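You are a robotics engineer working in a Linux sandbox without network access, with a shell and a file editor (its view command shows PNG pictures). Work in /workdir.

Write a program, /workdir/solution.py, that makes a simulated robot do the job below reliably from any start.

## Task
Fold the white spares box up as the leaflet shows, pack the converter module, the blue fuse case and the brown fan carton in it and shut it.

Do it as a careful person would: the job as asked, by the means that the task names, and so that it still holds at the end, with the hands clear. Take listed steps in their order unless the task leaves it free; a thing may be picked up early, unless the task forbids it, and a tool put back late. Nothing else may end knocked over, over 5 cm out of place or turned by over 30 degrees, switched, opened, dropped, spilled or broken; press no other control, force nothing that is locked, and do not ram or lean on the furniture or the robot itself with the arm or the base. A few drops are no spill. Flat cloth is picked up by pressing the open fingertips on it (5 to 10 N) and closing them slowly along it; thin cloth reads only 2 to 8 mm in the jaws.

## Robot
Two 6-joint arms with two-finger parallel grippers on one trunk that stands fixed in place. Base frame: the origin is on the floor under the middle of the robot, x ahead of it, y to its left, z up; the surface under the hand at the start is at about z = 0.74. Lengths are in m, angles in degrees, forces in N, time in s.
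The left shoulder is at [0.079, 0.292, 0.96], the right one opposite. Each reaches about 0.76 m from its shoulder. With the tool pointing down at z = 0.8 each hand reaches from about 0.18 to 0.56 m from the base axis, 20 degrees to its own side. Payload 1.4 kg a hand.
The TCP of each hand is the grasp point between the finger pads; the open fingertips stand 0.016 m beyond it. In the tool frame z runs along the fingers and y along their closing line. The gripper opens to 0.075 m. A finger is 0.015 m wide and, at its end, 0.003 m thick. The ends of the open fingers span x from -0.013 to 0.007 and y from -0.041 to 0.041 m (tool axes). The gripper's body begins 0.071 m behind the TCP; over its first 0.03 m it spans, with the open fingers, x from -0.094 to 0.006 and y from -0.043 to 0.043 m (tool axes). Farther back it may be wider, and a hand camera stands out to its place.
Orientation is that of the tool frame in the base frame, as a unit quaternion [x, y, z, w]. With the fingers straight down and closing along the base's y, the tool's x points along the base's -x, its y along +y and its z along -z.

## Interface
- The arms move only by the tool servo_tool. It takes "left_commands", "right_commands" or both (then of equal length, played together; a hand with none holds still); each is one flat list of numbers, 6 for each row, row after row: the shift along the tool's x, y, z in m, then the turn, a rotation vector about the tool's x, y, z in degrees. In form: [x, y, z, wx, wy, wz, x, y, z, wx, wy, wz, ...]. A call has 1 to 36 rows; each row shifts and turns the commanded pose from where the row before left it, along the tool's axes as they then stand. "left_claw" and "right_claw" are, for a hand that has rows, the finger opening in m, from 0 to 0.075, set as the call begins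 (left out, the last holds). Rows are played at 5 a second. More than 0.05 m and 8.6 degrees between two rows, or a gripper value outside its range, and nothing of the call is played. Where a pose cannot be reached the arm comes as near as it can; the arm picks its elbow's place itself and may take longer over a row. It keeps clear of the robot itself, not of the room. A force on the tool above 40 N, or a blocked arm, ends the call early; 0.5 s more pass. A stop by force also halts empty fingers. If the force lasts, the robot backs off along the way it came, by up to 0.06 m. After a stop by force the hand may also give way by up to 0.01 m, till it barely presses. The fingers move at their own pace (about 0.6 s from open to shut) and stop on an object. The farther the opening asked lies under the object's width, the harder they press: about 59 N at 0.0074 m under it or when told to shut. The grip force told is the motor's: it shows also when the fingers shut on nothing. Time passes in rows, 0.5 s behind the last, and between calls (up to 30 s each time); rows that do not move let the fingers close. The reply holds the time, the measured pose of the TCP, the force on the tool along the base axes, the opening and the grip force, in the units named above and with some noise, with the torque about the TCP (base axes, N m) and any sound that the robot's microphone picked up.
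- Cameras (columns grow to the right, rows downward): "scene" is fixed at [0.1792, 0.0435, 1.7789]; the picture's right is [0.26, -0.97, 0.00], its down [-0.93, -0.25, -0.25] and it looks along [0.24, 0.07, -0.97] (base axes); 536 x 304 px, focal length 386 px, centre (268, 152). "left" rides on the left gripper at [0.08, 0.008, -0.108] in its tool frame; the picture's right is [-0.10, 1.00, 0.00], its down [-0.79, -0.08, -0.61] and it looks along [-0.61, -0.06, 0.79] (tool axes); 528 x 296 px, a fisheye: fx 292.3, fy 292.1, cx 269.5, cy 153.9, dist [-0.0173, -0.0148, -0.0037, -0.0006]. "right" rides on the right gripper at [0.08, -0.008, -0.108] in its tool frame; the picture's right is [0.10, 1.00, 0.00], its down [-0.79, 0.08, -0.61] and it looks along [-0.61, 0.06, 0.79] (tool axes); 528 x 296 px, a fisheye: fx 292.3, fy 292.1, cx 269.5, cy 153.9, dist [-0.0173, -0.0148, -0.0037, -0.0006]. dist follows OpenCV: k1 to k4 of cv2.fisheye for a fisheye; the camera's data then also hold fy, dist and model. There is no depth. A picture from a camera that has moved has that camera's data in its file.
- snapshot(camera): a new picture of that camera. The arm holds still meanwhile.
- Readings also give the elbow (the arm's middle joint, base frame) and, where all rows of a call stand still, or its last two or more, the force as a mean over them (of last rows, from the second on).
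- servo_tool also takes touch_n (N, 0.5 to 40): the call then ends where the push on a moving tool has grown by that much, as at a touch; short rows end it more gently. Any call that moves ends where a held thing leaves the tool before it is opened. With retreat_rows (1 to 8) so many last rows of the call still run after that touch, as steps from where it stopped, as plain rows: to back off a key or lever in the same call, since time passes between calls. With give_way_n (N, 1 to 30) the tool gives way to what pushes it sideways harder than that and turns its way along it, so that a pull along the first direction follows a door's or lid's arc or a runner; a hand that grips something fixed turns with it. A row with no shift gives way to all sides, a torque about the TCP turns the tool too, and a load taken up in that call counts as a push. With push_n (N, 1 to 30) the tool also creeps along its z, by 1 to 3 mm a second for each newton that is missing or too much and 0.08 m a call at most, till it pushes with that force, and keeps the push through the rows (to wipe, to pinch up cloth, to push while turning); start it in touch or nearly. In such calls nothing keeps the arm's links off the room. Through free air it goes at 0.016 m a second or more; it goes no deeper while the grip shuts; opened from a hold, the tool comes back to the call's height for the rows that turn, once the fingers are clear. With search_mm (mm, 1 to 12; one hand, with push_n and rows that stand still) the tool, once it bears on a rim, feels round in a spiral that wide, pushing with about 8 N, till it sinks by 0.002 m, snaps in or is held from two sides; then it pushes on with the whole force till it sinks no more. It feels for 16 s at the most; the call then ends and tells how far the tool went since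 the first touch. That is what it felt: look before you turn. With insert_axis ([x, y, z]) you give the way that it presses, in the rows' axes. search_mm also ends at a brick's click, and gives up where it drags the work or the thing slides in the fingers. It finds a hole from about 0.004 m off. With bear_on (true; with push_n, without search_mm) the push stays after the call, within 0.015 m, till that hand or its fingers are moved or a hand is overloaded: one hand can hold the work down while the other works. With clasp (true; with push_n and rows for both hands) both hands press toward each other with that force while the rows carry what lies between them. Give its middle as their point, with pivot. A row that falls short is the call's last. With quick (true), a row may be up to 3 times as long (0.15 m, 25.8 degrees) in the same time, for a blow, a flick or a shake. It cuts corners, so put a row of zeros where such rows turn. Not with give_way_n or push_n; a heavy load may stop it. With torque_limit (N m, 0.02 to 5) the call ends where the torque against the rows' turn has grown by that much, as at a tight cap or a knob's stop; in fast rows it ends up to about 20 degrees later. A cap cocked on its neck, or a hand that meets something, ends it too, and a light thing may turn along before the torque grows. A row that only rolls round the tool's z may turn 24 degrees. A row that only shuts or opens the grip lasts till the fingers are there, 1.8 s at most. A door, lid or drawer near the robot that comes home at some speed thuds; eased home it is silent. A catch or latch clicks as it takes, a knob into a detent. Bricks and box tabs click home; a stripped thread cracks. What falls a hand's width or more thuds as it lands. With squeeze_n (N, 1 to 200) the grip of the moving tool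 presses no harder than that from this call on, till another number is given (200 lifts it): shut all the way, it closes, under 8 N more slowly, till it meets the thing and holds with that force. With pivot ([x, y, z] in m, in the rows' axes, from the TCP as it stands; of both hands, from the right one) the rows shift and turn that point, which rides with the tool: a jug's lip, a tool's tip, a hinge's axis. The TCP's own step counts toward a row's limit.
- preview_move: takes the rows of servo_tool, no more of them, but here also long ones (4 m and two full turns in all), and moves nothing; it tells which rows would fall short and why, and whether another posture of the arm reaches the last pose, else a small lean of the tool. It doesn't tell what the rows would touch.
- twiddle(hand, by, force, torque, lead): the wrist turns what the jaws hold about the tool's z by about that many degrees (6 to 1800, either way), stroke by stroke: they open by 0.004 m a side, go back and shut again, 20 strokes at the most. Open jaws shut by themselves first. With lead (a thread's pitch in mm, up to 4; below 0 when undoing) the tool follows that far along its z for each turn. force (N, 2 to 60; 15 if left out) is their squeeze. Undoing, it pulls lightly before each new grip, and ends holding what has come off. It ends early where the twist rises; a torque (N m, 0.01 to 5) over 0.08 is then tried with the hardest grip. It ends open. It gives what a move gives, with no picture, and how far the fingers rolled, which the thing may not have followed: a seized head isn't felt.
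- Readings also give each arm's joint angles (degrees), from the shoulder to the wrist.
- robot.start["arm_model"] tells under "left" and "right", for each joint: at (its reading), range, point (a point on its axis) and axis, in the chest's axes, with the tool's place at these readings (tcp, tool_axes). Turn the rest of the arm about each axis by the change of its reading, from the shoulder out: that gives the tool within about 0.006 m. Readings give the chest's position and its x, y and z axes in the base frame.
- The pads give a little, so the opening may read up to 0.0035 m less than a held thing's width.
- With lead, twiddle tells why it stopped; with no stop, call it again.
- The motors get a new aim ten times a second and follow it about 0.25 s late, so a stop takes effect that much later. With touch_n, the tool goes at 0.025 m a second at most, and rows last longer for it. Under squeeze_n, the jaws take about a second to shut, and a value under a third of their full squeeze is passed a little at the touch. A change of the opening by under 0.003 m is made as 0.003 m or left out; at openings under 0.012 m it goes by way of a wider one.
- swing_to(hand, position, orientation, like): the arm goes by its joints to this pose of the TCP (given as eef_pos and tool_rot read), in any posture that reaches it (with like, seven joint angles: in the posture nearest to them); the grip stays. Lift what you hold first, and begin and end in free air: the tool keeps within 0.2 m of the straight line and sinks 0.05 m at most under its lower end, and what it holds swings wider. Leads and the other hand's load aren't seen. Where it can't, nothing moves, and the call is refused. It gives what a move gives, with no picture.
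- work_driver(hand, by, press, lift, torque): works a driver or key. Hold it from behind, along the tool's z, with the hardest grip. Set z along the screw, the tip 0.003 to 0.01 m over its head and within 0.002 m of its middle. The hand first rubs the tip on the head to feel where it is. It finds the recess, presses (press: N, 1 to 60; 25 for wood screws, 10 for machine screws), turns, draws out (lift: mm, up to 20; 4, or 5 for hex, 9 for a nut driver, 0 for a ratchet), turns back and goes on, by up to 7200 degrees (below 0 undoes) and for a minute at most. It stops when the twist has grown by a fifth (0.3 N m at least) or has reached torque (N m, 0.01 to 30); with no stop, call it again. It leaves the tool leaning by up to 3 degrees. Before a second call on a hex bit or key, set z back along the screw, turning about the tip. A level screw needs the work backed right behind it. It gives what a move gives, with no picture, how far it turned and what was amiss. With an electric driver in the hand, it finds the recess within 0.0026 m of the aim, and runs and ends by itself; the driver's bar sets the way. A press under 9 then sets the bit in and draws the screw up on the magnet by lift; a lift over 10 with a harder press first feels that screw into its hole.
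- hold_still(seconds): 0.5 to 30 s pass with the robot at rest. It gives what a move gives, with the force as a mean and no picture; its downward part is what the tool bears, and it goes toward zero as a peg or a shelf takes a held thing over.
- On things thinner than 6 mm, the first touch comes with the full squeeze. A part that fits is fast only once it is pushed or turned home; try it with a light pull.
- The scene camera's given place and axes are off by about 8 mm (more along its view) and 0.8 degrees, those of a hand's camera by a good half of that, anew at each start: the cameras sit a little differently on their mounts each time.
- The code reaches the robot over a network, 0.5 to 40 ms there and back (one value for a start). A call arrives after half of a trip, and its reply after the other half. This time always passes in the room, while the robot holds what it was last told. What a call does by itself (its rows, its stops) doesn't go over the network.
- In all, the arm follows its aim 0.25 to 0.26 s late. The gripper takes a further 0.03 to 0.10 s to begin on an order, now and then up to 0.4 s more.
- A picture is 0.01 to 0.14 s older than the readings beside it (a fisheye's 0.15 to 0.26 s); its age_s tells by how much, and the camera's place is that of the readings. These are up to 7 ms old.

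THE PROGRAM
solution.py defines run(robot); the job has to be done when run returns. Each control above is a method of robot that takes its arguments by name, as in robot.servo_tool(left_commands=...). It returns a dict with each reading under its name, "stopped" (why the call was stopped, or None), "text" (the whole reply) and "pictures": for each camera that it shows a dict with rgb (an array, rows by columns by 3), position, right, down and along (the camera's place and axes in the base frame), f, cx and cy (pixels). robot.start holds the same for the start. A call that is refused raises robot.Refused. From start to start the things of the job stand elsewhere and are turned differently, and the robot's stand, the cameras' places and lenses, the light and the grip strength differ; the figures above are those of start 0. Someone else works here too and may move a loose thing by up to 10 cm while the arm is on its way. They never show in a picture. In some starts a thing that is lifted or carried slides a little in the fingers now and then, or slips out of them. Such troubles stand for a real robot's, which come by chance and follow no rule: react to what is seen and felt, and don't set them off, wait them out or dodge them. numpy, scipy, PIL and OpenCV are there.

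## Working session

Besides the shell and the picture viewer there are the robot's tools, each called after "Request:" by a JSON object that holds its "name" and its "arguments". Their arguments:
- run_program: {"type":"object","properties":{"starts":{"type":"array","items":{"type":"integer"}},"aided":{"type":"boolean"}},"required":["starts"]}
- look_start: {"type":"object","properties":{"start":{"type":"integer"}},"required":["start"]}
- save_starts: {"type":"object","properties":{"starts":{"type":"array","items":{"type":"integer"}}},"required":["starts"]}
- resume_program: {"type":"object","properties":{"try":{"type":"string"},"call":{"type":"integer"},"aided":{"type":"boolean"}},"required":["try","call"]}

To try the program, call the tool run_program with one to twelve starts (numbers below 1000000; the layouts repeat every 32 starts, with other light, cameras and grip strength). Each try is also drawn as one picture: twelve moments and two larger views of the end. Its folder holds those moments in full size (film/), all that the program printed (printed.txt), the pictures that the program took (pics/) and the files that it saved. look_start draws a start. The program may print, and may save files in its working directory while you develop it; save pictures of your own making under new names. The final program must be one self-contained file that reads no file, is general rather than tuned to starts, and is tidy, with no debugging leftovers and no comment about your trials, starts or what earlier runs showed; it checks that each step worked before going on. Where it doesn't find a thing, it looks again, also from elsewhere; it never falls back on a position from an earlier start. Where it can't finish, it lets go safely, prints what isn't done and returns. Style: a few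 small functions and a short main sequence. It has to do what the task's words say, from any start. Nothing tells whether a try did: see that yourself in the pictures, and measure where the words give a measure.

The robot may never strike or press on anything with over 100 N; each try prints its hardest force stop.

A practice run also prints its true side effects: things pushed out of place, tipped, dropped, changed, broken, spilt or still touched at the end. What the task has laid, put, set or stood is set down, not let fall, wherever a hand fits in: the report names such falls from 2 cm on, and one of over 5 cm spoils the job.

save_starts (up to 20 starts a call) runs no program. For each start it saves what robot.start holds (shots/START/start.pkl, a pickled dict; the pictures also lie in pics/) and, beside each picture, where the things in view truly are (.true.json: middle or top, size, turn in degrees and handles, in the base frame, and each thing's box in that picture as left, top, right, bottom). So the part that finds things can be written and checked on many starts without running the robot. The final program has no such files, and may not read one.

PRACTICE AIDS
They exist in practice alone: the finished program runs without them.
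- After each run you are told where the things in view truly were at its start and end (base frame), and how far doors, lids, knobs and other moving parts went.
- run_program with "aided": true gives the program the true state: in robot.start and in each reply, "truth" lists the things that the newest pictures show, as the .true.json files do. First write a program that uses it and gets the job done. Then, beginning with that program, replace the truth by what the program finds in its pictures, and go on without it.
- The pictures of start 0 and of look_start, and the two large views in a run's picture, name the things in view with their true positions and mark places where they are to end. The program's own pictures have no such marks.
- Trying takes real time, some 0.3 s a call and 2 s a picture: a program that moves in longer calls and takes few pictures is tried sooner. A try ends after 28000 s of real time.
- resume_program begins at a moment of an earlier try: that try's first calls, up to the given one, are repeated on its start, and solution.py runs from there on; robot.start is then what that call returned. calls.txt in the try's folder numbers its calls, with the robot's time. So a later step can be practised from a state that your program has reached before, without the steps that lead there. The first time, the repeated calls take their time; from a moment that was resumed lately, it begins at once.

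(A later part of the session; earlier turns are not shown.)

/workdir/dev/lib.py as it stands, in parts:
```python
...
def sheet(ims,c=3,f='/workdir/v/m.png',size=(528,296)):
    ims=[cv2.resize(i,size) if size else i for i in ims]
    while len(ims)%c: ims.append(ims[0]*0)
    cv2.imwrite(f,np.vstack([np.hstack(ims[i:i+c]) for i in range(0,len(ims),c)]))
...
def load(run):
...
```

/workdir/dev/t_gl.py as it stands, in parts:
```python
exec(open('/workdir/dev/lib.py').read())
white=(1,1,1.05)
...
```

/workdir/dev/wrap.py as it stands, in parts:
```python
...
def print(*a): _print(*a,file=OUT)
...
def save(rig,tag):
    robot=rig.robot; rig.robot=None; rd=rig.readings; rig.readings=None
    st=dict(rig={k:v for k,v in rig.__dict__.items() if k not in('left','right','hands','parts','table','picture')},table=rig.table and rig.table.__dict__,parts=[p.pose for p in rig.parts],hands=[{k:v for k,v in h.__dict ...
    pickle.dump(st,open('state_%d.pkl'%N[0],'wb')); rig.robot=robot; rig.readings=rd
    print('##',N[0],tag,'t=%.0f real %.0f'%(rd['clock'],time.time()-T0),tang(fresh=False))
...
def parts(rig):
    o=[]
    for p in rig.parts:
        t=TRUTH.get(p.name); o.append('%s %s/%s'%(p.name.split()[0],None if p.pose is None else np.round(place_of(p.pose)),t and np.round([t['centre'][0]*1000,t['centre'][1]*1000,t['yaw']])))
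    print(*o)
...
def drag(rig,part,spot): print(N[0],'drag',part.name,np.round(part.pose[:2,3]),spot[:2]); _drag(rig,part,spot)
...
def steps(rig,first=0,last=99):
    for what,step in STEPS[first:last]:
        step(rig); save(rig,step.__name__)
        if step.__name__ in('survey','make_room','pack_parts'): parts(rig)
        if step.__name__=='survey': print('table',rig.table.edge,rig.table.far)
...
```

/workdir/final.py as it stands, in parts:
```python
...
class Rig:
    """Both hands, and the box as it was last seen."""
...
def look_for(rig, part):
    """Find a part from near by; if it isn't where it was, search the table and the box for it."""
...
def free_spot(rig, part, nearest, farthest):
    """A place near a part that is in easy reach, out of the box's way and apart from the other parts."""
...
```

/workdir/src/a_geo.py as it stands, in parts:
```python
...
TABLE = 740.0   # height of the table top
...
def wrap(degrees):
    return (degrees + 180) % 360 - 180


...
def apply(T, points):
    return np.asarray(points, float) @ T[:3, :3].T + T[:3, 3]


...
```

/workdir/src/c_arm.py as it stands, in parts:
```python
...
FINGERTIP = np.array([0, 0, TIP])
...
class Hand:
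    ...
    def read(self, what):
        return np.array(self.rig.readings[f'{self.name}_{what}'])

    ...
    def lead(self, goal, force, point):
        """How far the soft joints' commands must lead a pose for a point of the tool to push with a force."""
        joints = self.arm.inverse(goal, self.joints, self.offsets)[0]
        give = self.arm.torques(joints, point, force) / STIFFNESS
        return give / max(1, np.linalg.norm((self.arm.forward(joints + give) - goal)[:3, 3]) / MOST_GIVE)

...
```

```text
truly, at the start (base frame, m): white spares box middle [0.433, 0.116, 0.741], turned 8.0 degrees; converter module middle [0.656, -0.142, 0.749], turned -72.0 degrees; white spares box inside top [0.433, 0.118, 0.743], turned 8.0 degrees; blue fuse case middle [0.48, -0.245, 0.749], turned 169.0 degrees; brown fan carton middle [0.442, -0.141, 0.749], turned 34.0 degrees; white spares box left side middle [0.306, 0.099, 0.741], turned to 0.0 degrees (shut 90.0, open 0.0); white spares box inner wall middle [0.456, -0.05, 0.741], turned to -0.0 degrees (shut 90.0, open 0.0); white spares box left front ear middle [0.321, -0.007, 0.741], turned to -0.0 degrees (shut 90.0, open 0.0); white spares box wall top middle [0.452, -0.021, 0.741], turned to -0.0 degrees (shut 90.0, open 0.0); white spares box left back ear middle [0.292, 0.206, 0.741], turned to 0.0 degrees (shut 90.0, open 0.0); white spares box front wall middle [0.448, 0.009, 0.741], turned to -0.0 degrees (shut 90.0, open 0.0); white spares box back wall middle [0.419, 0.223, 0.741], turned to -0.0 degrees (shut 90.0, open 0.0); white spares box left lid wing middle [0.289, 0.313, 0.741], turned to 0.0 degrees (shut 90.0, open 0.0); white spares box right front ear middle [0.575, 0.026, 0.741],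 turned to -0.0 degrees (shut 90.0, open 0.0); white spares box lid middle [0.406, 0.326, 0.741], turned to 0.0 degrees (shut 90.0, open 0.0); white spares box right side middle [0.561, 0.133, 0.741], turned to 0.0 degrees (shut 90.0, open 0.0)
truly, at the end (base frame, m): white spares box middle [0.412, 0.041, 0.741], turned 0.0 degrees; converter module middle [0.383, 0.075, 0.752], turned -1.0 degrees; white spares box inside top [0.412, 0.043, 0.743], turned 0.0 degrees; blue fuse case middle [0.377, 0.014, 0.752], turned 179.0 degrees; brown fan carton middle [0.458, 0.031, 0.752], turned 90.0 degrees; white spares box left back ear middle [0.341, 0.12, 0.768], turned to 89.5 degrees (shut 90.0, open 0.0); white spares box back wall middle [0.413, 0.124, 0.768], turned to 87.6 degrees (shut 90.0, open 0.0)
truly, parts that move: white spares box left side turns from 90 (shut) to 0 (open) degrees: 0 at the start, 0 to 137.4 on the way, 89.5 at the end; white spares box inner wall turns from 90 (shut) to 0 (open) degrees: -0 at the start, -0 to 105.4 on the way, 87.4 at the end; white spares box left front ear turns from 90 (shut) to 0 (open) degrees: -0 at the start, -5.6 to 140.7 on the way, 89.6 at the end; white spares box wall top turns from 90 (shut) to 0 (open) degrees: -0 at the start, -0.1 to 109.9 on the way, 91.8 at the end; white spares box left back ear turns from 90 (shut) to 0 (open) degrees: 0 at the start, -5.6 to 141.7 on the way, 89.5 at the end; white spares box front wall turns from 90 (shut) to 0 (open) degrees: -0 at the start, -1 to 91.5 on the way, 89.5 at the end; white spares box back wall turns from 90 (shut) to 0 (open) degrees: -0 at the start, -1.3 to 90.5 on the way, 87.6 at the end; white spares box left lid wing turns from 90 (shut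) to 0 (open) degrees: 0 at the start, 0 to 156.3 on the way, 93 at the end
The box is folded, packed and shut.

start 48: the program ran to its end; ended at 2588 s after 1271 calls; force stops 4, the hardest at 40 N; side effects: none; picture: runs/113_start48/film.png
truly, at the start (base frame, m): white spares box middle [0.409, 0.278, 0.741], turned 30.0 degrees; converter module middle [0.586, -0.069, 0.749], turned 53.0 degrees; white spares box inside top [0.408, 0.28, 0.743], turned 30.0 degrees; blue fuse case middle [0.336, -0.019, 0.749], turned 99.0 degrees; brown fan carton middle [0.483, -0.085, 0.749], turned -156.0 degrees; white spares box left side middle [0.297, 0.215, 0.741], turned to 0.0 degrees (shut 90.0, open 0.0); white spares box left front ear middle [0.351, 0.121, 0.741], turned to -0.0 degrees (shut 90.0, open 0.0); white spares box left back ear middle [0.244, 0.308, 0.741], turned to 0.0 degrees (shut 90.0, open 0.0); white spares box front wall middle [0.462, 0.184, 0.741], turned to -0.0 degrees (shut 90.0, open 0.0); white spares box wall top middle [0.477, 0.158, 0.741], turned to -0.0 degrees (shut 90.0, open 0.0); white spares box back wall middle [0.355, 0.372, 0.741], turned to -0.0 degrees (shut 90.0, open 0.0); white spares box inner wall middle [0.491, 0.133, 0.741], turned to -0.0 degrees (shut 90.0, open 0.0); white spares box left lid wing middle [0.2, 0.407, 0.741], turned to 0.0 degrees (shut 90.0, open 0.0); white spares box lid middle [0.304, 0.462, 0.741], turned to -0.0 degrees (shut 90.0, open 0.0); white spares box right side middle [0.52, 0.342, 0.741], turned to 0.0 degrees (shut 90.0, open 0.0); white spares box right front ear middle [0.573, 0.248, 0.741], turned to -0.0 degrees (shut 90.0, open 0.0)
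truly, at the end (base frame, m): white spares box middle [0.414, 0.027, 0.741], turned -1.0 degrees; converter module middle [0.379, 0.061, 0.752], turned -2.0 degrees; white spares box inside top [0.414, 0.029, 0.743], turned -1.0 degrees; blue fuse case middle [0.378, 0.0, 0.752], turned -2.0 degrees; brown fan carton middle [0.458, 0.016, 0.752], turned 178.0 degrees; white spares box left back ear middle [0.343, 0.107, 0.768], turned to 89.5 degrees (shut 90.0, open 0.0); white spares box back wall middle [0.415, 0.11, 0.768], turned to 87.6 degrees (shut 90.0, open 0.0)
truly, parts that move: white spares box left side turns from 90 (shut) to 0 (open) degrees: 0 at the start, 0 to 137.4 on the way, 89.5 at the end; white spares box left front ear turns from 90 (shut) to 0 (open) degrees: -0 at the start, -5.7 to 141.2 on the way, 89.6 at the end; white spares box left back ear turns from 90 (shut) to 0 (open) degrees: 0 at the start, -5.7 to 141.3 on the way, 89.5 at the end; white spares box front wall turns from 90 (shut) to 0 (open) degrees: -0 at the start, -0.6 to 91.4 on the way, 89.5 at the end; white spares box wall top turns from 90 (shut) to 0 (open) degrees: -0 at the start, -0.2 to 96.9 on the way, 88.6 at the end; white spares box back wall turns from 90 (shut) to 0 (open) degrees: -0 at the start, -1.3 to 90.5 on the way, 87.6 at the end; white spares box inner wall turns from 90 (shut) to 0 (open) degrees: -0 at the start, -0.1 to 109.7 on the way, 90.6 at the end; white spares box left lid wing turns from 90 (shut) to 0 (open) degrees: 0 at the start, 0 to 154.8 on the way, 92.1 at the end
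The box is folded, packed and shut.

start 49: the program ran to its end; ended at 2255 s after 1088 calls; force stops 3, the hardest at 40 N; side effects: none; picture: runs/113_start49/film.png
truly, at the start (base frame, m): white spares box middle [0.431, 0.192, 0.741], turned -19.0 degrees; converter module middle [0.503, -0.062, 0.749], turned 29.0 degrees; white spares box inside top [0.432, 0.194, 0.743], turned -19.0 degrees; blue fuse case middle [0.36, -0.153, 0.749], turned 3.0 degrees; brown fan carton middle [0.514, -0.261, 0.749], turned -4.0 degrees; white spares box left front ear middle [0.275, 0.133, 0.741], turned to -0.0 degrees (shut 90.0, open 0.0); white spares box inner wall middle [0.375, 0.034, 0.742], turned to -0.0 degrees (shut 90.0, open 0.0); white spares box wall top middle [0.385, 0.062, 0.742], turned to -0.0 degrees (shut 90.0, open 0.0); white spares box front wall middle [0.395, 0.09, 0.742], turned to 0.0 degrees (shut 90.0, open 0.0); white spares box left side middle [0.31, 0.235, 0.741], turned to 0.0 degrees (shut 90.0, open 0.0); white spares box right front ear middle [0.516, 0.048, 0.742], turned to 0.0 degrees (shut 90.0, open 0.0); white spares box left back ear middle [0.346, 0.336, 0.742], turned to 0.0 degrees (shut 90.0, open 0.0); white spares box back wall middle [0.467, 0.294, 0.741], turned to -0.0 degrees (shut 90.0, open 0.0); white spares box right side middle [0.552, 0.15, 0.742], turned to 0.0 degrees (shut 90.0, open 0.0)
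truly, at the end (base frame, m): white spares box middle [0.419, 0.044, 0.741], turned -1.0 degrees; converter module middle [0.387, 0.08, 0.752], turned -1.0 degrees; white spares box inside top [0.42, 0.045, 0.743], turned -1.0 degrees; blue fuse case middle [0.382, 0.018, 0.752], turned -2.0 degrees; brown fan carton middle [0.466, 0.032, 0.752], turned 1.0 degrees; white spares box left back ear middle [0.349, 0.124, 0.768], turned to 89.5 degrees (shut 90.0, open 0.0); white spares box back wall middle [0.421, 0.126, 0.768], turned to 87.5 degrees (shut 90.0, open 0.0)
truly, parts that move: white spares box left front ear turns from 90 (shut) to 0 (open) degrees: -0 at the start, -4.1 to 139.8 on the way, 89.6 at the end; white spares box inner wall turns from 90 (shut) to 0 (open) degrees: -0 at the start, -0.1 to 108.9 on the way, 90.1 at the end; white spares box wall top turns from 90 (shut) to 0 (open) degrees: -0 at the start, -0.1 to 101.7 on the way, 89.1 at the end; white spares box front wall turns from 90 (shut) to 0 (open) degrees: 0 at the start, -1.8 to 92.5 on the way, 89.5 at the end; white spares box left side turns from 90 (shut) to 0 (open) degrees: 0 at the start, 0 to 136.6 on the way, 89.5 at the end; white spares box right front ear turns from 90 (shut) to 0 (open) degrees: 0 at the start, -4 to 141.4 on the way, 89.6 at the end; white spares box left back ear turns from 90 (shut) to 0 (open) degrees: 0 at the start, -4.1 to 141.7 on the way, 89.5 at the end; white spares box back wall turns from 90 (shut) to 0 (open) degrees: -0 at the start, -1.4 to 90.5 on the way, 87.5 at the end
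The box is folded, packed and shut.

start 51: the program ran to its end; ended at 2349 s after 1161 calls; force stops 4, the hardest at 40 N; side effects: none; picture: runs/113_start51/film.png
truly, at the start (base frame, m): white spares box middle [0.456, 0.11, 0.741], turned 34.0 degrees; converter module middle [0.592, -0.187, 0.749], turned 111.0 degrees; white spares box inside top [0.455, 0.112, 0.743], turned 34.0 degrees; blue fuse case middle [0.407, -0.252, 0.749], turned -34.0 degrees; brown fan carton middle [0.402, -0.15, 0.749], turned -141.0 degrees; white spares box left back ear middle [0.29, 0.129, 0.741], turned to 0.0 degrees (shut 90.0, open 0.0); white spares box left side middle [0.349, 0.039, 0.741], turned to 0.0 degrees (shut 90.0, open 0.0); white spares box back wall middle [0.396, 0.2, 0.741], turned to -0.0 degrees (shut 90.0, open 0.0); white spares box left lid wing middle [0.239, 0.224, 0.741], turned to 0.0 degrees (shut 90.0, open 0.0); white spares box lid middle [0.339, 0.286, 0.741], turned to -0.0 degrees (shut 90.0, open 0.0); white spares box left front ear middle [0.408, -0.05, 0.741], turned to -0.0 degrees (shut 90.0, open 0.0); white spares box lid flap middle [0.285, 0.368, 0.741], turned to 0.0 degrees (shut 90.0, open 0.0); white spares box right back ear middle [0.503, 0.271, 0.741], turned to 0.0 degrees (shut 90.0, open 0.0); white spares box front wall middle [0.516, 0.02, 0.741], turned to -0.0 degrees (shut 90.0, open 0.0); white spares box right lid wing middle [0.435, 0.354, 0.741], turned to 0.0 degrees (shut 90.0, open 0.0); white spares box right side middle [0.563, 0.181, 0.741], turned to 0.0 degrees (shut 90.0, open 0.0)
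truly, at the end (base frame, m): white spares box middle [0.426, 0.045, 0.741], turned 0.0 degrees; converter module middle [0.585, -0.188, 0.749], turned 111.0 degrees; white spares box inside top [0.426, 0.047, 0.743], turned 0.0 degrees; blue fuse case middle [0.405, -0.253, 0.749], turned -34.0 degrees; brown fan carton middle [0.402, -0.15, 0.749], turned -141.0 degrees; white spares box lid flap middle [0.426, 0.293, 0.879], turned to 63.0 degrees (shut 90.0, open 0.0); white spares box left lid wing middle [0.331, 0.225, 0.831], turned to 95.5 degrees (shut 90.0, open 0.0); white spares box lid middle [0.426, 0.235, 0.812], turned to 7.4 degrees (shut 90.0, open 0.0); white spares box right lid wing middle [0.521, 0.226, 0.831], turned to 94.3 degrees (shut 90.0, open 0.0); white spares box left back ear middle [0.353, 0.126, 0.768], turned to 84.4 degrees (shut 90.0, open 0.0); white spares box back wall middle [0.426, 0.15, 0.754], turned to 28.8 degrees (shut 90.0, open 0.0)
truly, parts that move: white spares box left back ear turns from 90 (shut) to 0 (open) degrees: 0 at the start, -7.4 to 141.4 on the way, 84.4 at the end; white spares box left side turns from 90 (shut) to 0 (open) degrees: 0 at the start, 0 to 138.2 on the way, 89.2 at the end; white spares box back wall turns from 90 (shut) to 0 (open) degrees: -0 at the start, -1.5 to 69.5 on the way, 28.8 at the end; white spares box left lid wing turns from 90 (shut) to 0 (open) degrees: 0 at the start, 0 to 159.5 on the way, 95.5 at the end; white spares box lid turns from 90 (shut) to 0 (open) degrees: -0 at the start, -0.4 to 23.5 on the way, 7.4 at the end; white spares box left front ear turns from 90 (shut) to 0 (open) degrees: -0 at the start, -7.4 to 140.3 on the way, 89.6 at the end; white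 spares box lid flap turns from 90 (shut) to 0 (open) degrees: 0 at the start, 0 to 151.3 on the way, 63 at the end; white spares box right back ear turns from 90 (shut) to 0 (open) degrees: 0 at the start, -7.1 to 141.7 on the way, 84.6 at the end
Stopped: the converter module can't be picked up. Not done: packing the parts, shutting the lid.

start 53: the program ran to its end; ended at 2527 s after 1234 calls; force stops 6, the hardest at 40 N; side effects: none; picture: runs/113_start53/film.png
truly, at the start (base frame, m): white spares box middle [0.424, 0.104, 0.741], turned 5.0 degrees; converter module middle [0.541, -0.26, 0.749], turned 87.0 degrees; white spares box inside top [0.424, 0.106, 0.743], turned 5.0 degrees; blue fuse case middle [0.477, -0.165, 0.749], turned -150.0 degrees; brown fan carton middle [0.421, -0.256, 0.749], turned 54.0 degrees; white spares box left side middle [0.296, 0.093, 0.741], turned to 0.0 degrees (shut 90.0, open 0.0); white spares box left front ear middle [0.306, -0.014, 0.741], turned to -0.0 degrees (shut 90.0, open 0.0); white spares box inner wall middle [0.438, -0.063, 0.741], turned to -0.0 degrees (shut 90.0, open 0.0); white spares box wall top middle [0.436, -0.033, 0.741], turned to -0.0 degrees (shut 90.0, open 0.0); white spares box left back ear middle [0.287, 0.2, 0.741], turned to 0.0 degrees (shut 90.0, open 0.0); white spares box front wall middle [0.433, -0.004, 0.741], turned to -0.0 degrees (shut 90.0, open 0.0); white spares box back wall middle [0.415, 0.212, 0.741], turned to -0.0 degrees (shut 90.0, open 0.0); white spares box left lid wing middle [0.288, 0.308, 0.741], turned to 0.0 degrees (shut 90.0, open 0.0); white spares box right front ear middle [0.561, 0.008, 0.741], turned to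 -0.0 degrees (shut 90.0, open 0.0); white spares box right side middle [0.552, 0.115, 0.741], turned to 0.0 degrees (shut 90.0, open 0.0); white spares box lid middle [0.406, 0.315, 0.741], turned to 0.0 degrees (shut 90.0, open 0.0)
truly, at the end (base frame, m): white spares box middle [0.425, 0.047, 0.741], turned -1.0 degrees; converter module middle [0.393, 0.08, 0.752], turned -1.0 degrees; white spares box inside top [0.425, 0.049, 0.743], turned -1.0 degrees; blue fuse case middle [0.387, 0.018, 0.752], turned 178.0 degrees; brown fan carton middle [0.473, 0.036, 0.752], turned 90.0 degrees; white spares box left back ear middle [0.354, 0.127, 0.768], turned to 89.5 degrees (shut 90.0, open 0.0); white spares box back wall middle [0.427, 0.13, 0.768], turned to 87.6 degrees (shut 90.0, open 0.0)
truly, parts that move: white spares box left side turns from 90 (shut) to 0 (open) degrees: 0 at the start, 0 to 136.7 on the way, 89.5 at the end; white spares box left front ear turns from 90 (shut) to 0 (open) degrees: -0 at the start, -4.4 to 139.8 on the way, 89.6 at the end; white spares box inner wall turns from 90 (shut) to 0 (open) degrees: -0 at the start, -0.1 to 106.1 on the way, 88.8 at the end; white spares box wall top turns from 90 (shut) to 0 (open) degrees: -0 at the start, -0.1 to 103.7 on the way, 90.4 at the end; white spares box left back ear turns from 90 (shut) to 0 (open) degrees: 0 at the start, -4.4 to 141.1 on the way, 89.5 at the end; white spares box front wall turns from 90 (shut) to 0 (open) degrees: -0 at the start, -2.5 to 91.3 on the way, 89.5 at the end; white spares box back wall turns from 90 (shut) to 0 (open) degrees: -0 at the start, -1.4 to 90.5 on the way, 87.6 at the end; white spares box left lid wing turns from 90 (shut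) to 0 (open) degrees: 0 at the start, 0 to 158.7 on the way, 94.7 at the end
The box is folded, packed and shut.

start 56: the program ran to its end; ended at 2427 s after 1173 calls; force stops 5, the hardest at 40 N; side effects: none; picture: runs/113_start56/film.png
truly, at the start (base frame, m): white spares box middle [0.503, 0.116, 0.741], turned -21.0 degrees; converter module middle [0.59, -0.166, 0.749], turned 95.0 degrees; white spares box inside top [0.504, 0.117, 0.743], turned -21.0 degrees; blue fuse case middle [0.405, -0.267, 0.749], turned 91.0 degrees; brown fan carton middle [0.494, -0.149, 0.749], turned -38.0 degrees; white spares box left front ear middle [0.345, 0.062, 0.741], turned to -0.0 degrees (shut 90.0, open 0.0); white spares box left side middle [0.384, 0.162, 0.741], turned to 0.0 degrees (shut 90.0, open 0.0); white spares box front wall middle [0.464, 0.015, 0.741], turned to -0.0 degrees (shut 90.0, open 0.0); white spares box left back ear middle [0.423, 0.262, 0.741], turned to 0.0 degrees (shut 90.0, open 0.0); white spares box wall top middle [0.453, -0.013, 0.741], turned to -0.0 degrees (shut 90.0, open 0.0); white spares box inner wall middle [0.442, -0.04, 0.741], turned to -0.0 degrees (shut 90.0, open 0.0); white spares box back wall middle [0.543, 0.216, 0.741], turned to -0.0 degrees (shut 90.0, open 0.0); white spares box left lid wing middle [0.472, 0.358, 0.741], turned to 0.0 degrees (shut 90.0, open 0.0); white spares box right front ear middle [0.583, -0.031, 0.741], turned to -0.0 degrees (shut 90.0, open 0.0); white spares box right side middle [0.623, 0.069, 0.741], turned to 0.0 degrees (shut 90.0, open 0.0); white spares box lid middle [0.58, 0.312, 0.741], turned to 0.0 degrees (shut 90.0, open 0.0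)
truly, at the end (base frame, m): white spares box middle [0.431, 0.017, 0.741], turned -4.0 degrees; converter module middle [0.403, 0.054, 0.752], turned -4.0 degrees; white spares box inside top [0.431, 0.018, 0.743], turned -4.0 degrees; blue fuse case middle [0.398, -0.008, 0.752], turned -4.0 degrees; brown fan carton middle [0.477, 0.003, 0.752], turned -4.0 degrees; white spares box left back ear middle [0.364, 0.1, 0.768], turned to 89.5 degrees (shut 90.0, open 0.0)
truly, parts that move: white spares box left front ear turns from 90 (shut) to 0 (open) degrees: -0 at the start, -5.1 to 140.4 on the way, 89.6 at the end; white spares box left side turns from 90 (shut) to 0 (open) degrees: 0 at the start, 0 to 137.1 on the way, 89.5 at the end; white spares box front wall turns from 90 (shut) to 0 (open) degrees: -0 at the start, -2 to 91.9 on the way, 89.5 at the end; white spares box left back ear turns from 90 (shut) to 0 (open) degrees: 0 at the start, -5.1 to 141.7 on the way, 89.5 at the end; white spares box wall top turns from 90 (shut) to 0 (open) degrees: -0 at the start, -0.1 to 103.3 on the way, 91.2 at the end; white spares box inner wall turns from 90 (shut) to 0 (open) degrees: -0 at the start, -0.1 to 98.6 on the way, 88 at the end; white spares box back wall turns from 90 (shut) to 0 (open) degrees: -0 at the start, -1.3 to 90.5 on the way, 87.6 at the end; white spares box left lid wing turns from 90 (shut) to 0 (open) degrees: 0 at the start, 0 to 155 on the way, 92 at the end
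The box is folded, packed and shut.
```

```bash
cd /workdir; cat > dev/pp.py <<'E'
"""pp.py run first last [step]: sheet of a run's own pictures"""
exec(open('/workdir/dev/lib.py').read())
fs=sorted(glob.glob('/workdir/runs/%s*/pics/*.png'%sys.argv[1])); print(len(fs),os.path.basename(fs[-1]))
fs=fs[int(sys.argv[2]):(int(sys.argv[3]) or None):int((sys.argv[4:] or [1])[0])]; ims=[]
for f in fs[:12]:
    im=cv2.imread(f); cv2.putText(im,os.path.basename(f),(4,14),0,.5,(0,255,0),1); ims.append(im)
sheet(ims,3,size=(440,247))
E
python dev/pp.py 113_start40 0 0; cp v/m.png v/a.png; python dev/pp.py 113_start36 -9 0; cp v/m.png v/b.png;  python dev/pp.py 113_start51 -12 0; cp v/m.png v/c.png
```

```text
11 020_left.png
46 208_right.png
139 991_left.png
```

View /workdir/v/a.png

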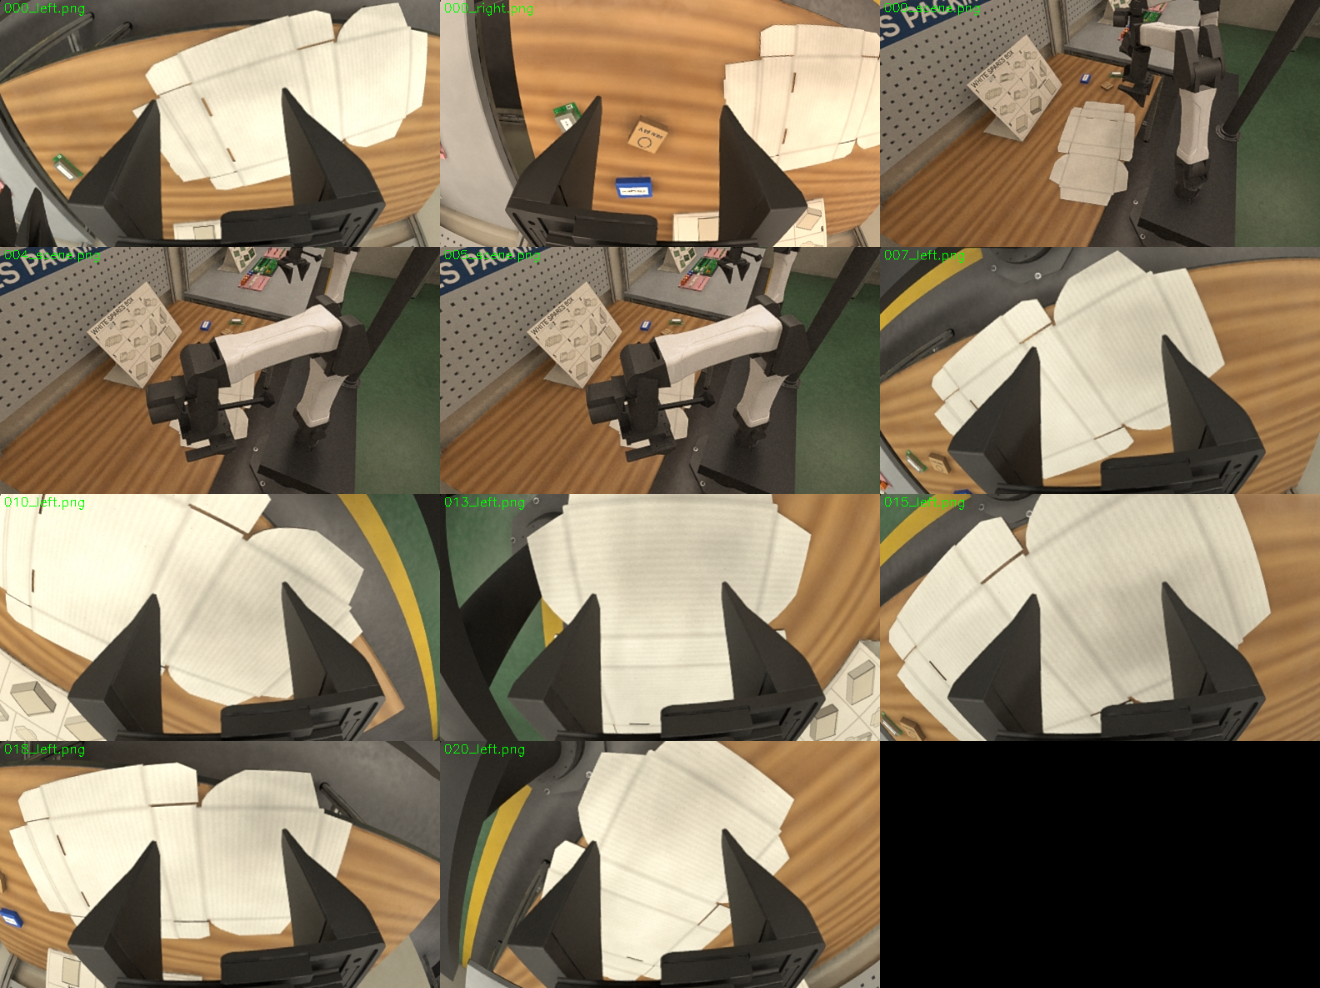

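View /workdir/v/b.png

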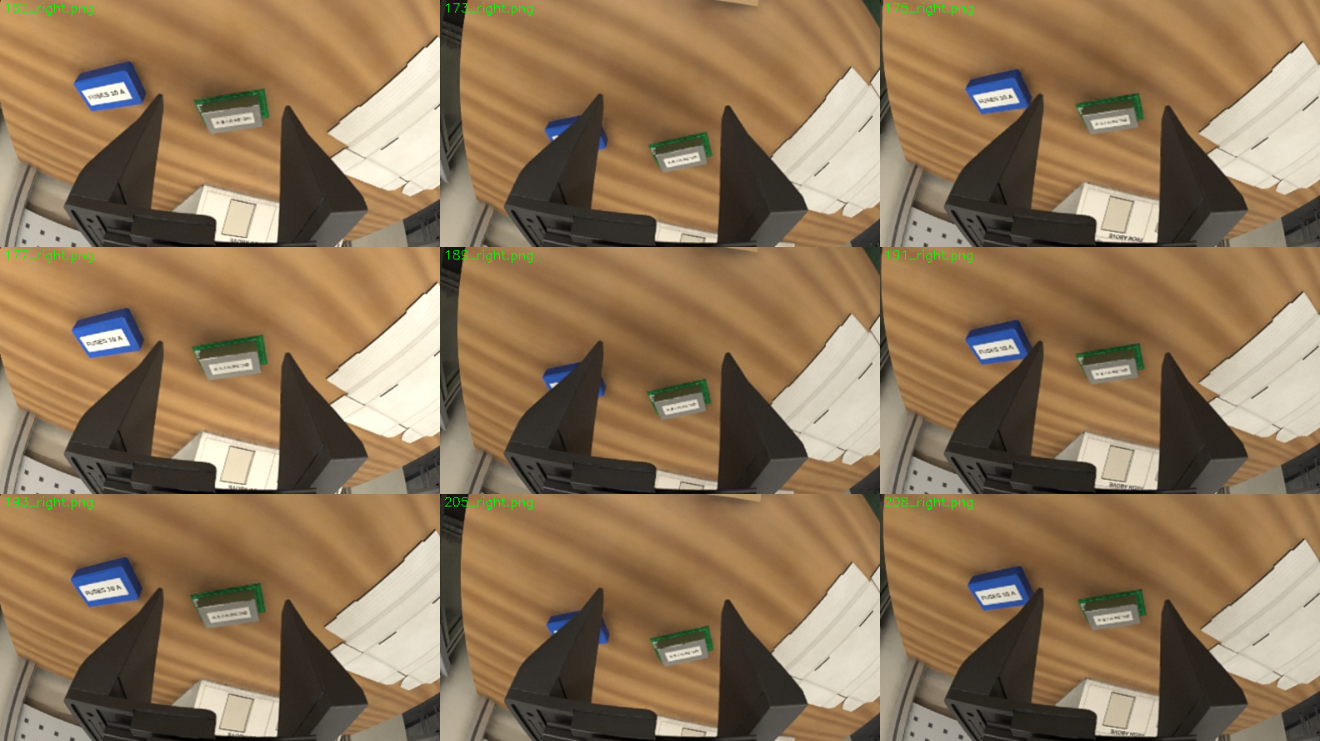

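View /workdir/v/c.png

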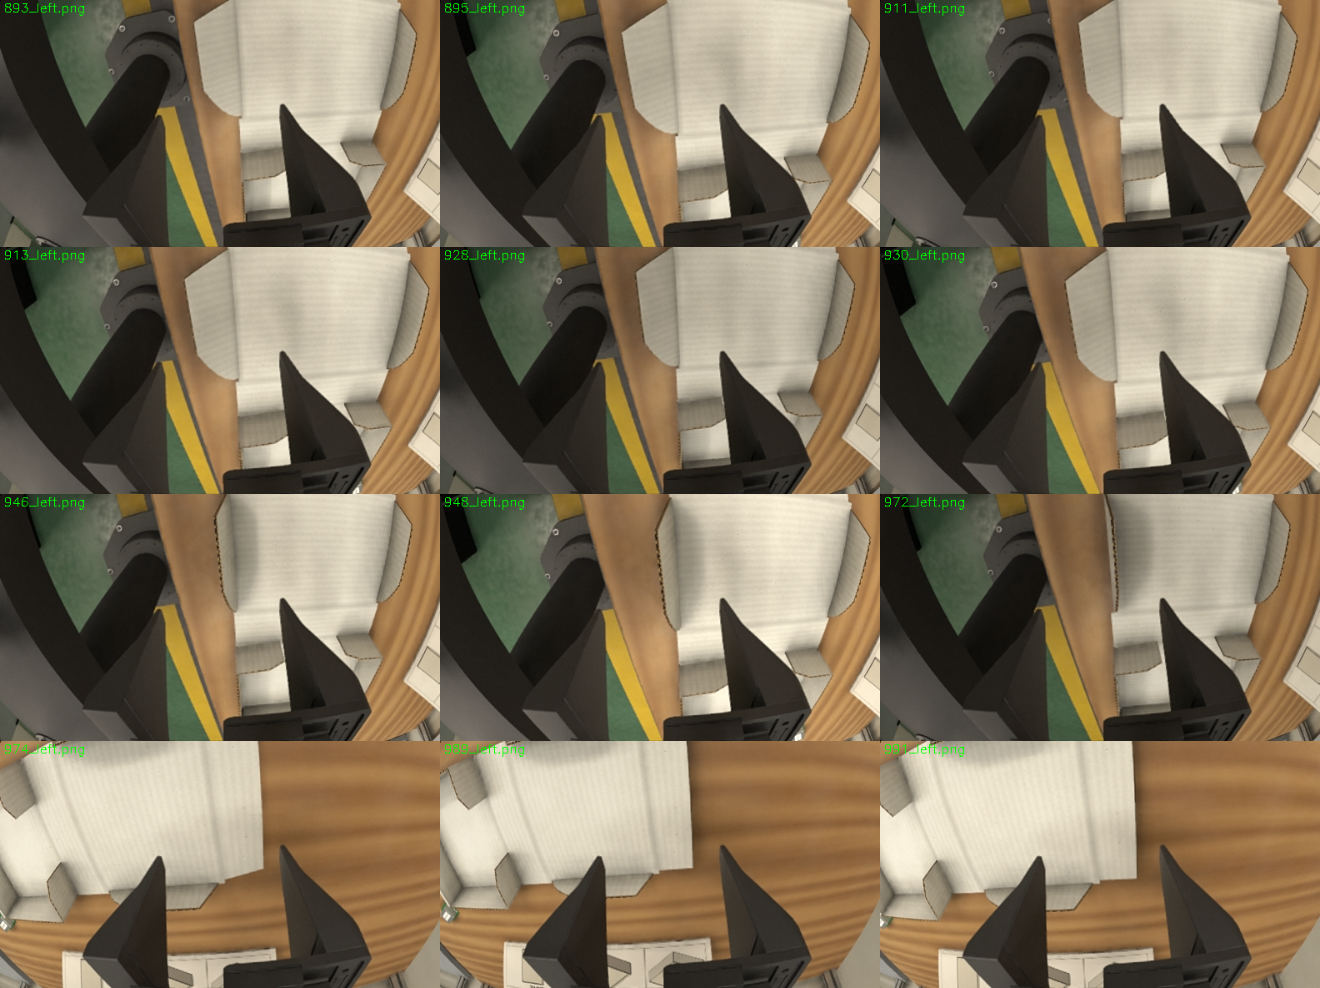

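```bash
cd /workdir; cat > solution.py <<'E'
exec(open('/workdir/dev/wrap.py').read())
def main(robot):
    rig=Rig(robot); steps(rig,0,1)
    part=rig.parts[0]
    for _ in range(2):
        look_for(rig,part); parts(rig); save(rig,'look')
        drag(rig,part,free_spot(rig,part,390,450))
    look_for(rig,part); parts(rig)
E
cat dev/lg.py; grep -n "press" dev/prim.py | head
```

```text
"""lg.py run first last hand [keys]: fingertips in the believed box frame"""
exec(open('/workdir/dev/lib.py').read())
run,a,b,h=sys.argv[1],int(sys.argv[2]),int(sys.argv[3]),sys.argv[4]; keys=sys.argv[5:]; k=int(h=='r'); nm=('left','right')[k]
for l in pickle.load(open(glob.glob('/workdir/runs/%s*/log.pkl'%run)[0],'rb'))['log']:
    if a<=l['n']<=b and 'clock' in l['r']:
        r=l['r']; g=1000*r[nm+'_finger_gap']; T=inv(l['frame'])@l['poses'][k]; t=apply(T,[[0,g/2,TIP],[0,-g/2,TIP]]); c=apply(inv(l['frame'])@l['cmds'][k],[0,0,0])-apply(inv(l['frame'])@pose(1000*np.array(r[nm+'_eef_pos'])),[0,0,0])
        i=lambda v:' '.join('%d'%round(x) for x in v)
        print(l['n'],[f for f in l['by'] if f not in('call','play','go','<module>','wait','act')][-1][:6],'[%s|%s]'%(i(t[0]),i(t[1])),'g%.0f f%.0f'%(g,r[nm+'_grasp_force']),'z(%s)'%i(T[:2,2]*57.3),'F(%s)'%i(r[nm+'_force']),'lag%.0f'%np.linalg.norm(c),' '.join('%s%.0f'%(x,l['ang'][x]) for x in keys if x in l['ang']),'STOP' if r.get('stopped') else '')
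```

Request:
{"name": "run_program", "arguments": {"starts": [36,51], "aided": true}}

```text
start 36: the program ran to its end; ended at 96 s after 57 calls; force stops 1, the hardest at 40 N; side effects: none; picture: runs/114_start36/film.png
truly, at the start (base frame, m): white spares box middle [0.435, 0.233, 0.741], turned 3.0 degrees; converter module middle [0.533, -0.067, 0.749], turned -45.0 degrees; white spares box inside top [0.435, 0.235, 0.743], turned 3.0 degrees; blue fuse case middle [0.565, -0.201, 0.749], turned 130.0 degrees; brown fan carton middle [0.324, -0.141, 0.749], turned 116.0 degrees; white spares box left front ear middle [0.312, 0.12, 0.741], turned to -0.0 degrees (shut 90.0, open 0.0); white spares box left side middle [0.307, 0.227, 0.741], turned to 0.0 degrees (shut 90.0, open 0.0); white spares box front wall middle [0.44, 0.125, 0.741], turned to -0.0 degrees (shut 90.0, open 0.0); white spares box wall top middle [0.442, 0.095, 0.741], turned to -0.0 degrees (shut 90.0, open 0.0); white spares box inner wall middle [0.443, 0.066, 0.741], turned to -0.0 degrees (shut 90.0, open 0.0); white spares box left back ear middle [0.302, 0.335, 0.741], turned to 0.0 degrees (shut 90.0, open 0.0); white spares box back wall middle [0.43, 0.342, 0.741], turned to -0.0 degrees (shut 90.0, open 0.0); white spares box right front ear middle [0.568, 0.132, 0.741], turned to -0.0 degrees (shut 90.0, open 0.0); white spares box right side middle [0.563, 0.24, 0.741], turned to 0.0 degrees (shut 90.0, open 0.0); white spares box left lid wing middle [0.307, 0.442, 0.741], turned to 0.0 degrees (shut 90.0, open 0.0); white spares box right back ear middle [0.558, 0.347, 0.741], turned to 0.0 degrees (shut 90.0, open 0.0)
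truly, at the end (base frame, m): white spares box middle [0.435, 0.233, 0.741], turned 3.0 degrees; converter module middle [0.533, -0.067, 0.749], turned -45.0 degrees; white spares box inside top [0.435, 0.235, 0.743], turned 3.0 degrees; blue fuse case middle [0.565, -0.201, 0.749], turned 130.0 degrees; brown fan carton middle [0.324, -0.141, 0.749], turned 116.0 degrees; white spares box inner wall middle [0.443, 0.066, 0.741], turned to -0.0 degrees (shut 90.0, open 0.0); white spares box wall top middle [0.442, 0.095, 0.741], turned to -0.0 degrees (shut 90.0, open 0.0); white spares box left lid wing middle [0.307, 0.442, 0.741], turned to 0.0 degrees (shut 90.0, open 0.0); white spares box front wall middle [0.44, 0.125, 0.741], turned to -0.0 degrees (shut 90.0, open 0.0); white spares box left back ear middle [0.302, 0.335, 0.741], turned to 0.0 degrees (shut 90.0, open 0.0); white spares box lid middle [0.425, 0.445, 0.741], turned to 0.0 degrees (shut 90.0, open 0.0); white spares box left front ear middle [0.312, 0.12, 0.741], turned to -0.0 degrees (shut 90.0, open 0.0); white spares box lid flap middle [0.42, 0.543, 0.741], turned to 0.0 degrees (shut 90.0, open 0.0); white spares box right front ear middle [0.568, 0.132, 0.741], turned to -0.0 degrees (shut 90.0, open 0.0); white spares box back wall middle [0.43, 0.342, 0.741], turned to -0.0 degrees (shut 90.0, open 0.0); white spares box left side middle [0.307, 0.227, 0.741], turned to 0.0 degrees (shut 90.0, open 0.0)
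truly, parts that move: white spares box left front ear turns from 90 (shut) to 0 (open) degrees: -0 at the start, -0 to -0 on the way, -0 at the end; white spares box left side turns from 90 (shut) to 0 (open) degrees: 0 at the start, 0 to 0 on the way, 0 at the end; white spares box front wall turns from 90 (shut) to 0 (open) degrees: -0 at the start, -0 to -0 on the way, -0 at the end; white spares box wall top turns from 90 (shut) to 0 (open) degrees: -0 at the start, -0 to -0 on the way, -0 at the end; white spares box inner wall turns from 90 (shut) to 0 (open) degrees: -0 at the start, -0 to -0 on the way, -0 at the end; white spares box left back ear turns from 90 (shut) to 0 (open) degrees: 0 at the start, 0 to 0 on the way, 0 at the end; white spares box back wall turns from 90 (shut) to 0 (open) degrees: -0 at the start, -0 to -0 on the way, -0 at the end; white spares box right front ear turns from 90 (shut) to 0 (open) degrees: -0 at the start, -0 to -0 on the way, -0 at the end

start 51: the program ran to its end; ended at 105 s after 57 calls; force stops 0; side effects: none; picture: runs/114_start51/film.png
truly, at the start (base frame, m): white spares box middle [0.456, 0.11, 0.741], turned 34.0 degrees; converter module middle [0.592, -0.187, 0.749], turned 111.0 degrees; white spares box inside top [0.455, 0.112, 0.743], turned 34.0 degrees; blue fuse case middle [0.407, -0.252, 0.749], turned -34.0 degrees; brown fan carton middle [0.402, -0.15, 0.749], turned -141.0 degrees; white spares box left back ear middle [0.29, 0.129, 0.741], turned to 0.0 degrees (shut 90.0, open 0.0); white spares box left side middle [0.349, 0.039, 0.741], turned to 0.0 degrees (shut 90.0, open 0.0); white spares box back wall middle [0.396, 0.2, 0.741], turned to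 -0.0 degrees (shut 90.0, open 0.0); white spares box left lid wing middle [0.239, 0.224, 0.741], turned to 0.0 degrees (shut 90.0, open 0.0); white spares box lid middle [0.339, 0.286, 0.741], turned to -0.0 degrees (shut 90.0, open 0.0); white spares box left front ear middle [0.408, -0.05, 0.741], turned to -0.0 degrees (shut 90.0, open 0.0); white spares box lid flap middle [0.285, 0.368, 0.741], turned to 0.0 degrees (shut 90.0, open 0.0); white spares box right back ear middle [0.503, 0.271, 0.741], turned to 0.0 degrees (shut 90.0, open 0.0); white spares box front wall middle [0.516, 0.02, 0.741], turned to -0.0 degrees (shut 90.0, open 0.0); white spares box right lid wing middle [0.435, 0.354, 0.741], turned to 0.0 degrees (shut 90.0, open 0.0); white spares box right side middle [0.563, 0.181, 0.741], turned to 0.0 degrees (shut 90.0, open 0.0)
truly, at the end (base frame, m): white spares box middle [0.456, 0.11, 0.741], turned 34.0 degrees; converter module middle [0.59, -0.187, 0.749], turned 111.0 degrees; white spares box inside top [0.455, 0.112, 0.743], turned 34.0 degrees; blue fuse case middle [0.407, -0.252, 0.749], turned -34.0 degrees; brown fan carton middle [0.402, -0.15, 0.749], turned -141.0 degrees; white spares box left front ear middle [0.408, -0.05, 0.741], turned to -0.0 degrees (shut 90.0, open 0.0); white spares box inner wall middle [0.548, -0.029, 0.741], turned to -0.0 degrees (shut 90.0, open 0.0); white spares box wall top middle [0.532, -0.005, 0.741], turned to -0.0 degrees (shut 90.0, open 0.0); white spares box front wall middle [0.516, 0.02, 0.741], turned to -0.0 degrees (shut 90.0, open 0.0); white spares box lid flap middle [0.285, 0.368, 0.741], turned to 0.0 degrees (shut 90.0, open 0.0); white spares box lid middle [0.339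, 0.286, 0.741], turned to -0.0 degrees (shut 90.0, open 0.0); white spares box left side middle [0.349, 0.039, 0.741], turned to 0.0 degrees (shut 90.0, open 0.0); white spares box right lid wing middle [0.435, 0.354, 0.741], turned to 0.0 degrees (shut 90.0, open 0.0); white spares box left lid wing middle [0.239, 0.224, 0.741], turned to 0.0 degrees (shut 90.0, open 0.0); white spares box right front ear middle [0.622, 0.091, 0.741], turned to -0.0 degrees (shut 90.0, open 0.0); white spares box back wall middle [0.396, 0.2, 0.741], turned to -0.0 degrees (shut 90.0, open 0.0)
truly, parts that move: white spares box left back ear turns from 90 (shut) to 0 (open) degrees: 0 at the start, 0 to 0 on the way, 0 at the end; white spares box left side turns from 90 (shut) to 0 (open) degrees: 0 at the start, 0 to 0 on the way, 0 at the end; white spares box back wall turns from 90 (shut) to 0 (open) degrees: -0 at the start, -0 to -0 on the way, -0 at the end; white spares box left lid wing turns from 90 (shut) to 0 (open) degrees: 0 at the start, 0 to 0 on the way, 0 at the end; white spares box lid turns from 90 (shut) to 0 (open) degrees: -0 at the start, -0 to -0 on the way, -0 at the end; white spares box left front ear turns from 90 (shut) to 0 (open) degrees: -0 at the start, -0 to -0 on the way, -0 at the end; white spares box lid flap turns from 90 (shut) to 0 (open) degrees: 0 at the start, 0 to 0 on the way, 0 at the end; white spares box right back ear turns from 90 (shut) to 0 (open) degrees: 0 at the start, 0 to 0 on the way, 0 at the end
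```

```bash
cd /workdir; cat > dev/lw.py <<'E'
"""lw.py run first last hand: fingertip in the world"""
exec(open('/workdir/dev/lib.py').read())
run,a,b,h=sys.argv[1],int(sys.argv[2]),int(sys.argv[3]),sys.argv[4]; k=int(h=='r'); nm=('left','right')[k]
for l in pickle.load(open(glob.glob('/workdir/runs/%s*/log.pkl'%run)[0],'rb'))['log']:
    if a<=l['n']<=b and 'clock' in l['r']:
        r=l['r']; T=l['poses'][k]; i=lambda v:' '.join('%d'%round(x) for x in v)
        print(l['n'],[f for f in l['by'] if f not in('call','play','go','<module>','wait','act')][-1][:6],'[%s]'%i(apply(T,FINGERTIP)-TABLE*Z),'g%.0f'%(1000*r[nm+'_finger_gap']),'z(%s)'%i(T[:2,2]*57.3),'F(%s)'%i(r[nm+'_force']),'lead(%s)'%i(l['cmds'][k][:3,3]-1000*np.array(r[nm+'_eef_pos'])),'STOP' if r.get('stopped') else '')
E
for s in 36 51; do cut -c1-200 runs/114_start$s/out.txt; python dev/lw.py 114_start$s 30 57 r; done
```

```text
## 28 survey t=57 real 47 
converter [527. -69. -44.]/[533. -67. -45.] blue [ 550. -202.  -58.]/[ 565. -201.  130.] brown [ 326. -142.   26.]/[ 324. -141.  116.]
table 230 700.0
converter [532. -64. -45.]/[533. -67. -45.] blue [ 550. -202.  -58.]/[ 565. -201.  130.] brown [ 326. -142.   26.]/[ 324. -141.  116.]
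## 30 look t=61 real 50 
30 drag converter module [532. -64.] [ 470. -120.]
35 STOP stopped in row 4 (right hand): the force on the tool passed its limit at 40 N (the readings are from after the stop) ['stroke:1025', 'go:645', 'play:640']
converter [532. -63. -44.]/[533. -67. -45.] blue [ 550. -202.  -58.]/[ 565. -201.  130.] brown [ 326. -142.   26.]/[ 324. -141.  116.]
## 45 look t=81 real 62 
45 drag converter module [532. -63.] [ 470. -120.]
converter [531. -63. -45.]/[533. -67. -45.] blue [ 550. -202.  -58.]/[ 565. -201.  130.] brown [ 326. -142.   26.]/[ 324. -141.  116.]
31 travel [527 -69 72] g0 z(18 8) F(-2 -1 0) lead(0 0 -4) 
32 settle [529 -68 34] g0 z(18 9) F(0 0 0) lead(-2 -1 -3) 
33 settle [527 -69 29] g0 z(18 8) F(2 1 0) lead(-1 -1 -2) 
34 stroke [519 -73 14] g0 z(16 8) F(3 0 5) lead(-10 -5 -19) 
35 stroke [502 -86 0] g0 z(16 7) F(0 0 0) lead(-56 -46 0) STOP
36 stroke [415 -163 3] g0 z(14 7) F(2 2 0) lead(1 -1 0) 
37 stroke [455 -135 1] g0 z(14 7) F(-1 -2 1) lead(1 1 -1) 
38 stroke [463 -126 0] g0 z(14 7) F(-3 -1 0) lead(1 1 0) 
39 lift [460 -128 54] g0 z(13 7) F(2 1 -2) lead(3 2 6) 
40 travel [420 -154 105] g75 z(0 0) F(-2 -1 0) lead(2 1 -1) 
41 realig [421 -151 104] g75 z(0 0) F(-1 -1 1) lead(1 -1 -1) 
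42 realig [422 -152 105] g75 z(0 0) F(-1 0 0) lead(0 0 -1) 
44 travel [448 -121 99] g75 z(10 5) F(1 1 1) lead(0 0 1) 
46 travel [525 -67 72] g0 z(18 8) F(0 0 1) lead(1 0 -4) 
47 settle [526 -66 36] g0 z(18 9) F(2 0 1) lead(1 -1 -6) 
48 settle [526 -68 31] g0 z(18 9) F(0 0 0) lead(1 -1 -5) 
49 stroke [519 -71 14] g0 z(16 7) F(-2 0 6) lead(-8 -6 -20) 
50 stroke [454 -128 0] g0 z(15 7) F(4 2 0) lead(-5 -5 -1) 
51 stroke [456 -130 0] g0 z(15 7) F(-2 -1 0) lead(1 -1 -1) 
52 stroke [462 -127 0] g0 z(14 7) F(-4 -1 1) lead(2 0 -1) 
53 lift [461 -127 54] g0 z(14 6) F(0 0 0) lead(1 0 5) 
54 travel [423 -151 105] g75 z(0 0) F(-2 -1 0) lead(-1 -1 -2) 
56 travel [448 -124 99] g75 z(10 5) F(1 0 0) lead(0 3 1) 
## 29 survey t=65 real 52 
converter None/[ 592. -187.  111.] blue [ 403. -255.  -35.]/[ 407. -252.  -34.] brown [ 399. -152.   38.]/[ 402. -150. -141.]
table 280 690.0
converter [ 587. -188.  -68.]/[ 592. -187.  111.] blue [ 403. -255.  -35.]/[ 407. -252.  -34.] brown [ 399. -152.   38.]/[ 402. -150. -141.]
## 35 look t=75 real 61 
35 drag converter module [ 587. -188.] [ 500. -210.]
converter [ 586. -185.  -68.]/[ 591. -187.  111.] blue [ 403. -255.  -35.]/[ 407. -252.  -34.] brown [ 399. -152.   38.]/[ 402. -150. -141.]
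## 46 look t=90 real 70 
46 drag converter module [ 586. -185.] [ 500. -210.]
converter [ 585. -187.  -68.]/[ 590. -187.  111.] blue [ 403. -255.  -35.]/[ 407. -252.  -34.] brown [ 399. -152.   38.]/[ 402. -150. -141.]
30 travel [343 -130 102] g75 z(0 0) F(0 0 0) lead(-1 0 0) 
32 travel [519 -127 81] g75 z(11 4) F(-2 0 0) lead(-2 -1 -1) 
34 travel [499 -221 97] g75 z(11 2) F(1 0 0) lead(-1 1 3) 
36 travel [582 -191 67] g0 z(19 4) F(0 0 0) lead(-2 2 1) 
37 settle [583 -191 32] g0 z(20 4) F(2 0 1) lead(-2 1 -2) 
38 stroke [574 -192 16] g0 z(18 4) F(0 0 4) lead(-11 -1 -20) 
39 stroke [479 -216 1] g0 z(16 3) F(2 0 0) lead(-3 1 1) 
40 stroke [488 -213 2] g0 z(16 3) F(-4 0 1) lead(0 0 -1) 
41 stroke [493 -213 1] g0 z(16 3) F(-2 0 0) lead(-1 1 0) 
42 lift [491 -213 55] g0 z(15 3) F(1 0 -1) lead(2 0 6) 
43 travel [449 -234 102] g75 z(0 0) F(-2 0 0) lead(1 2 0) 
45 travel [495 -224 99] g75 z(11 2) F(2 1 0) lead(0 2 1) 
47 travel [581 -188 71] g0 z(20 4) F(0 0 1) lead(-2 1 -3) 
48 settle [580 -189 31] g0 z(20 4) F(4 0 0) lead(-1 1 -1) 
49 stroke [573 -191 16] g0 z(18 4) F(1 1 6) lead(-12 0 -19) 
50 stroke [481 -213 1] g0 z(17 3) F(3 1 1) lead(-5 -2 1) 
51 stroke [486 -213 3] g0 z(16 3) F(-2 0 0) lead(0 -2 -1) 
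52 stroke [492 -212 2] g0 z(16 3) F(-3 0 0) lead(0 -1 0) 
53 lift [492 -212 57] g0 z(16 3) F(0 0 -1) lead(0 0 4) 
54 travel [451 -231 104] g75 z(0 0) F(-2 0 -1) lead(-1 -1 -1) 
56 travel [493 -222 97] g75 z(11 2) F(1 1 0) lead(1 0 3) 
```

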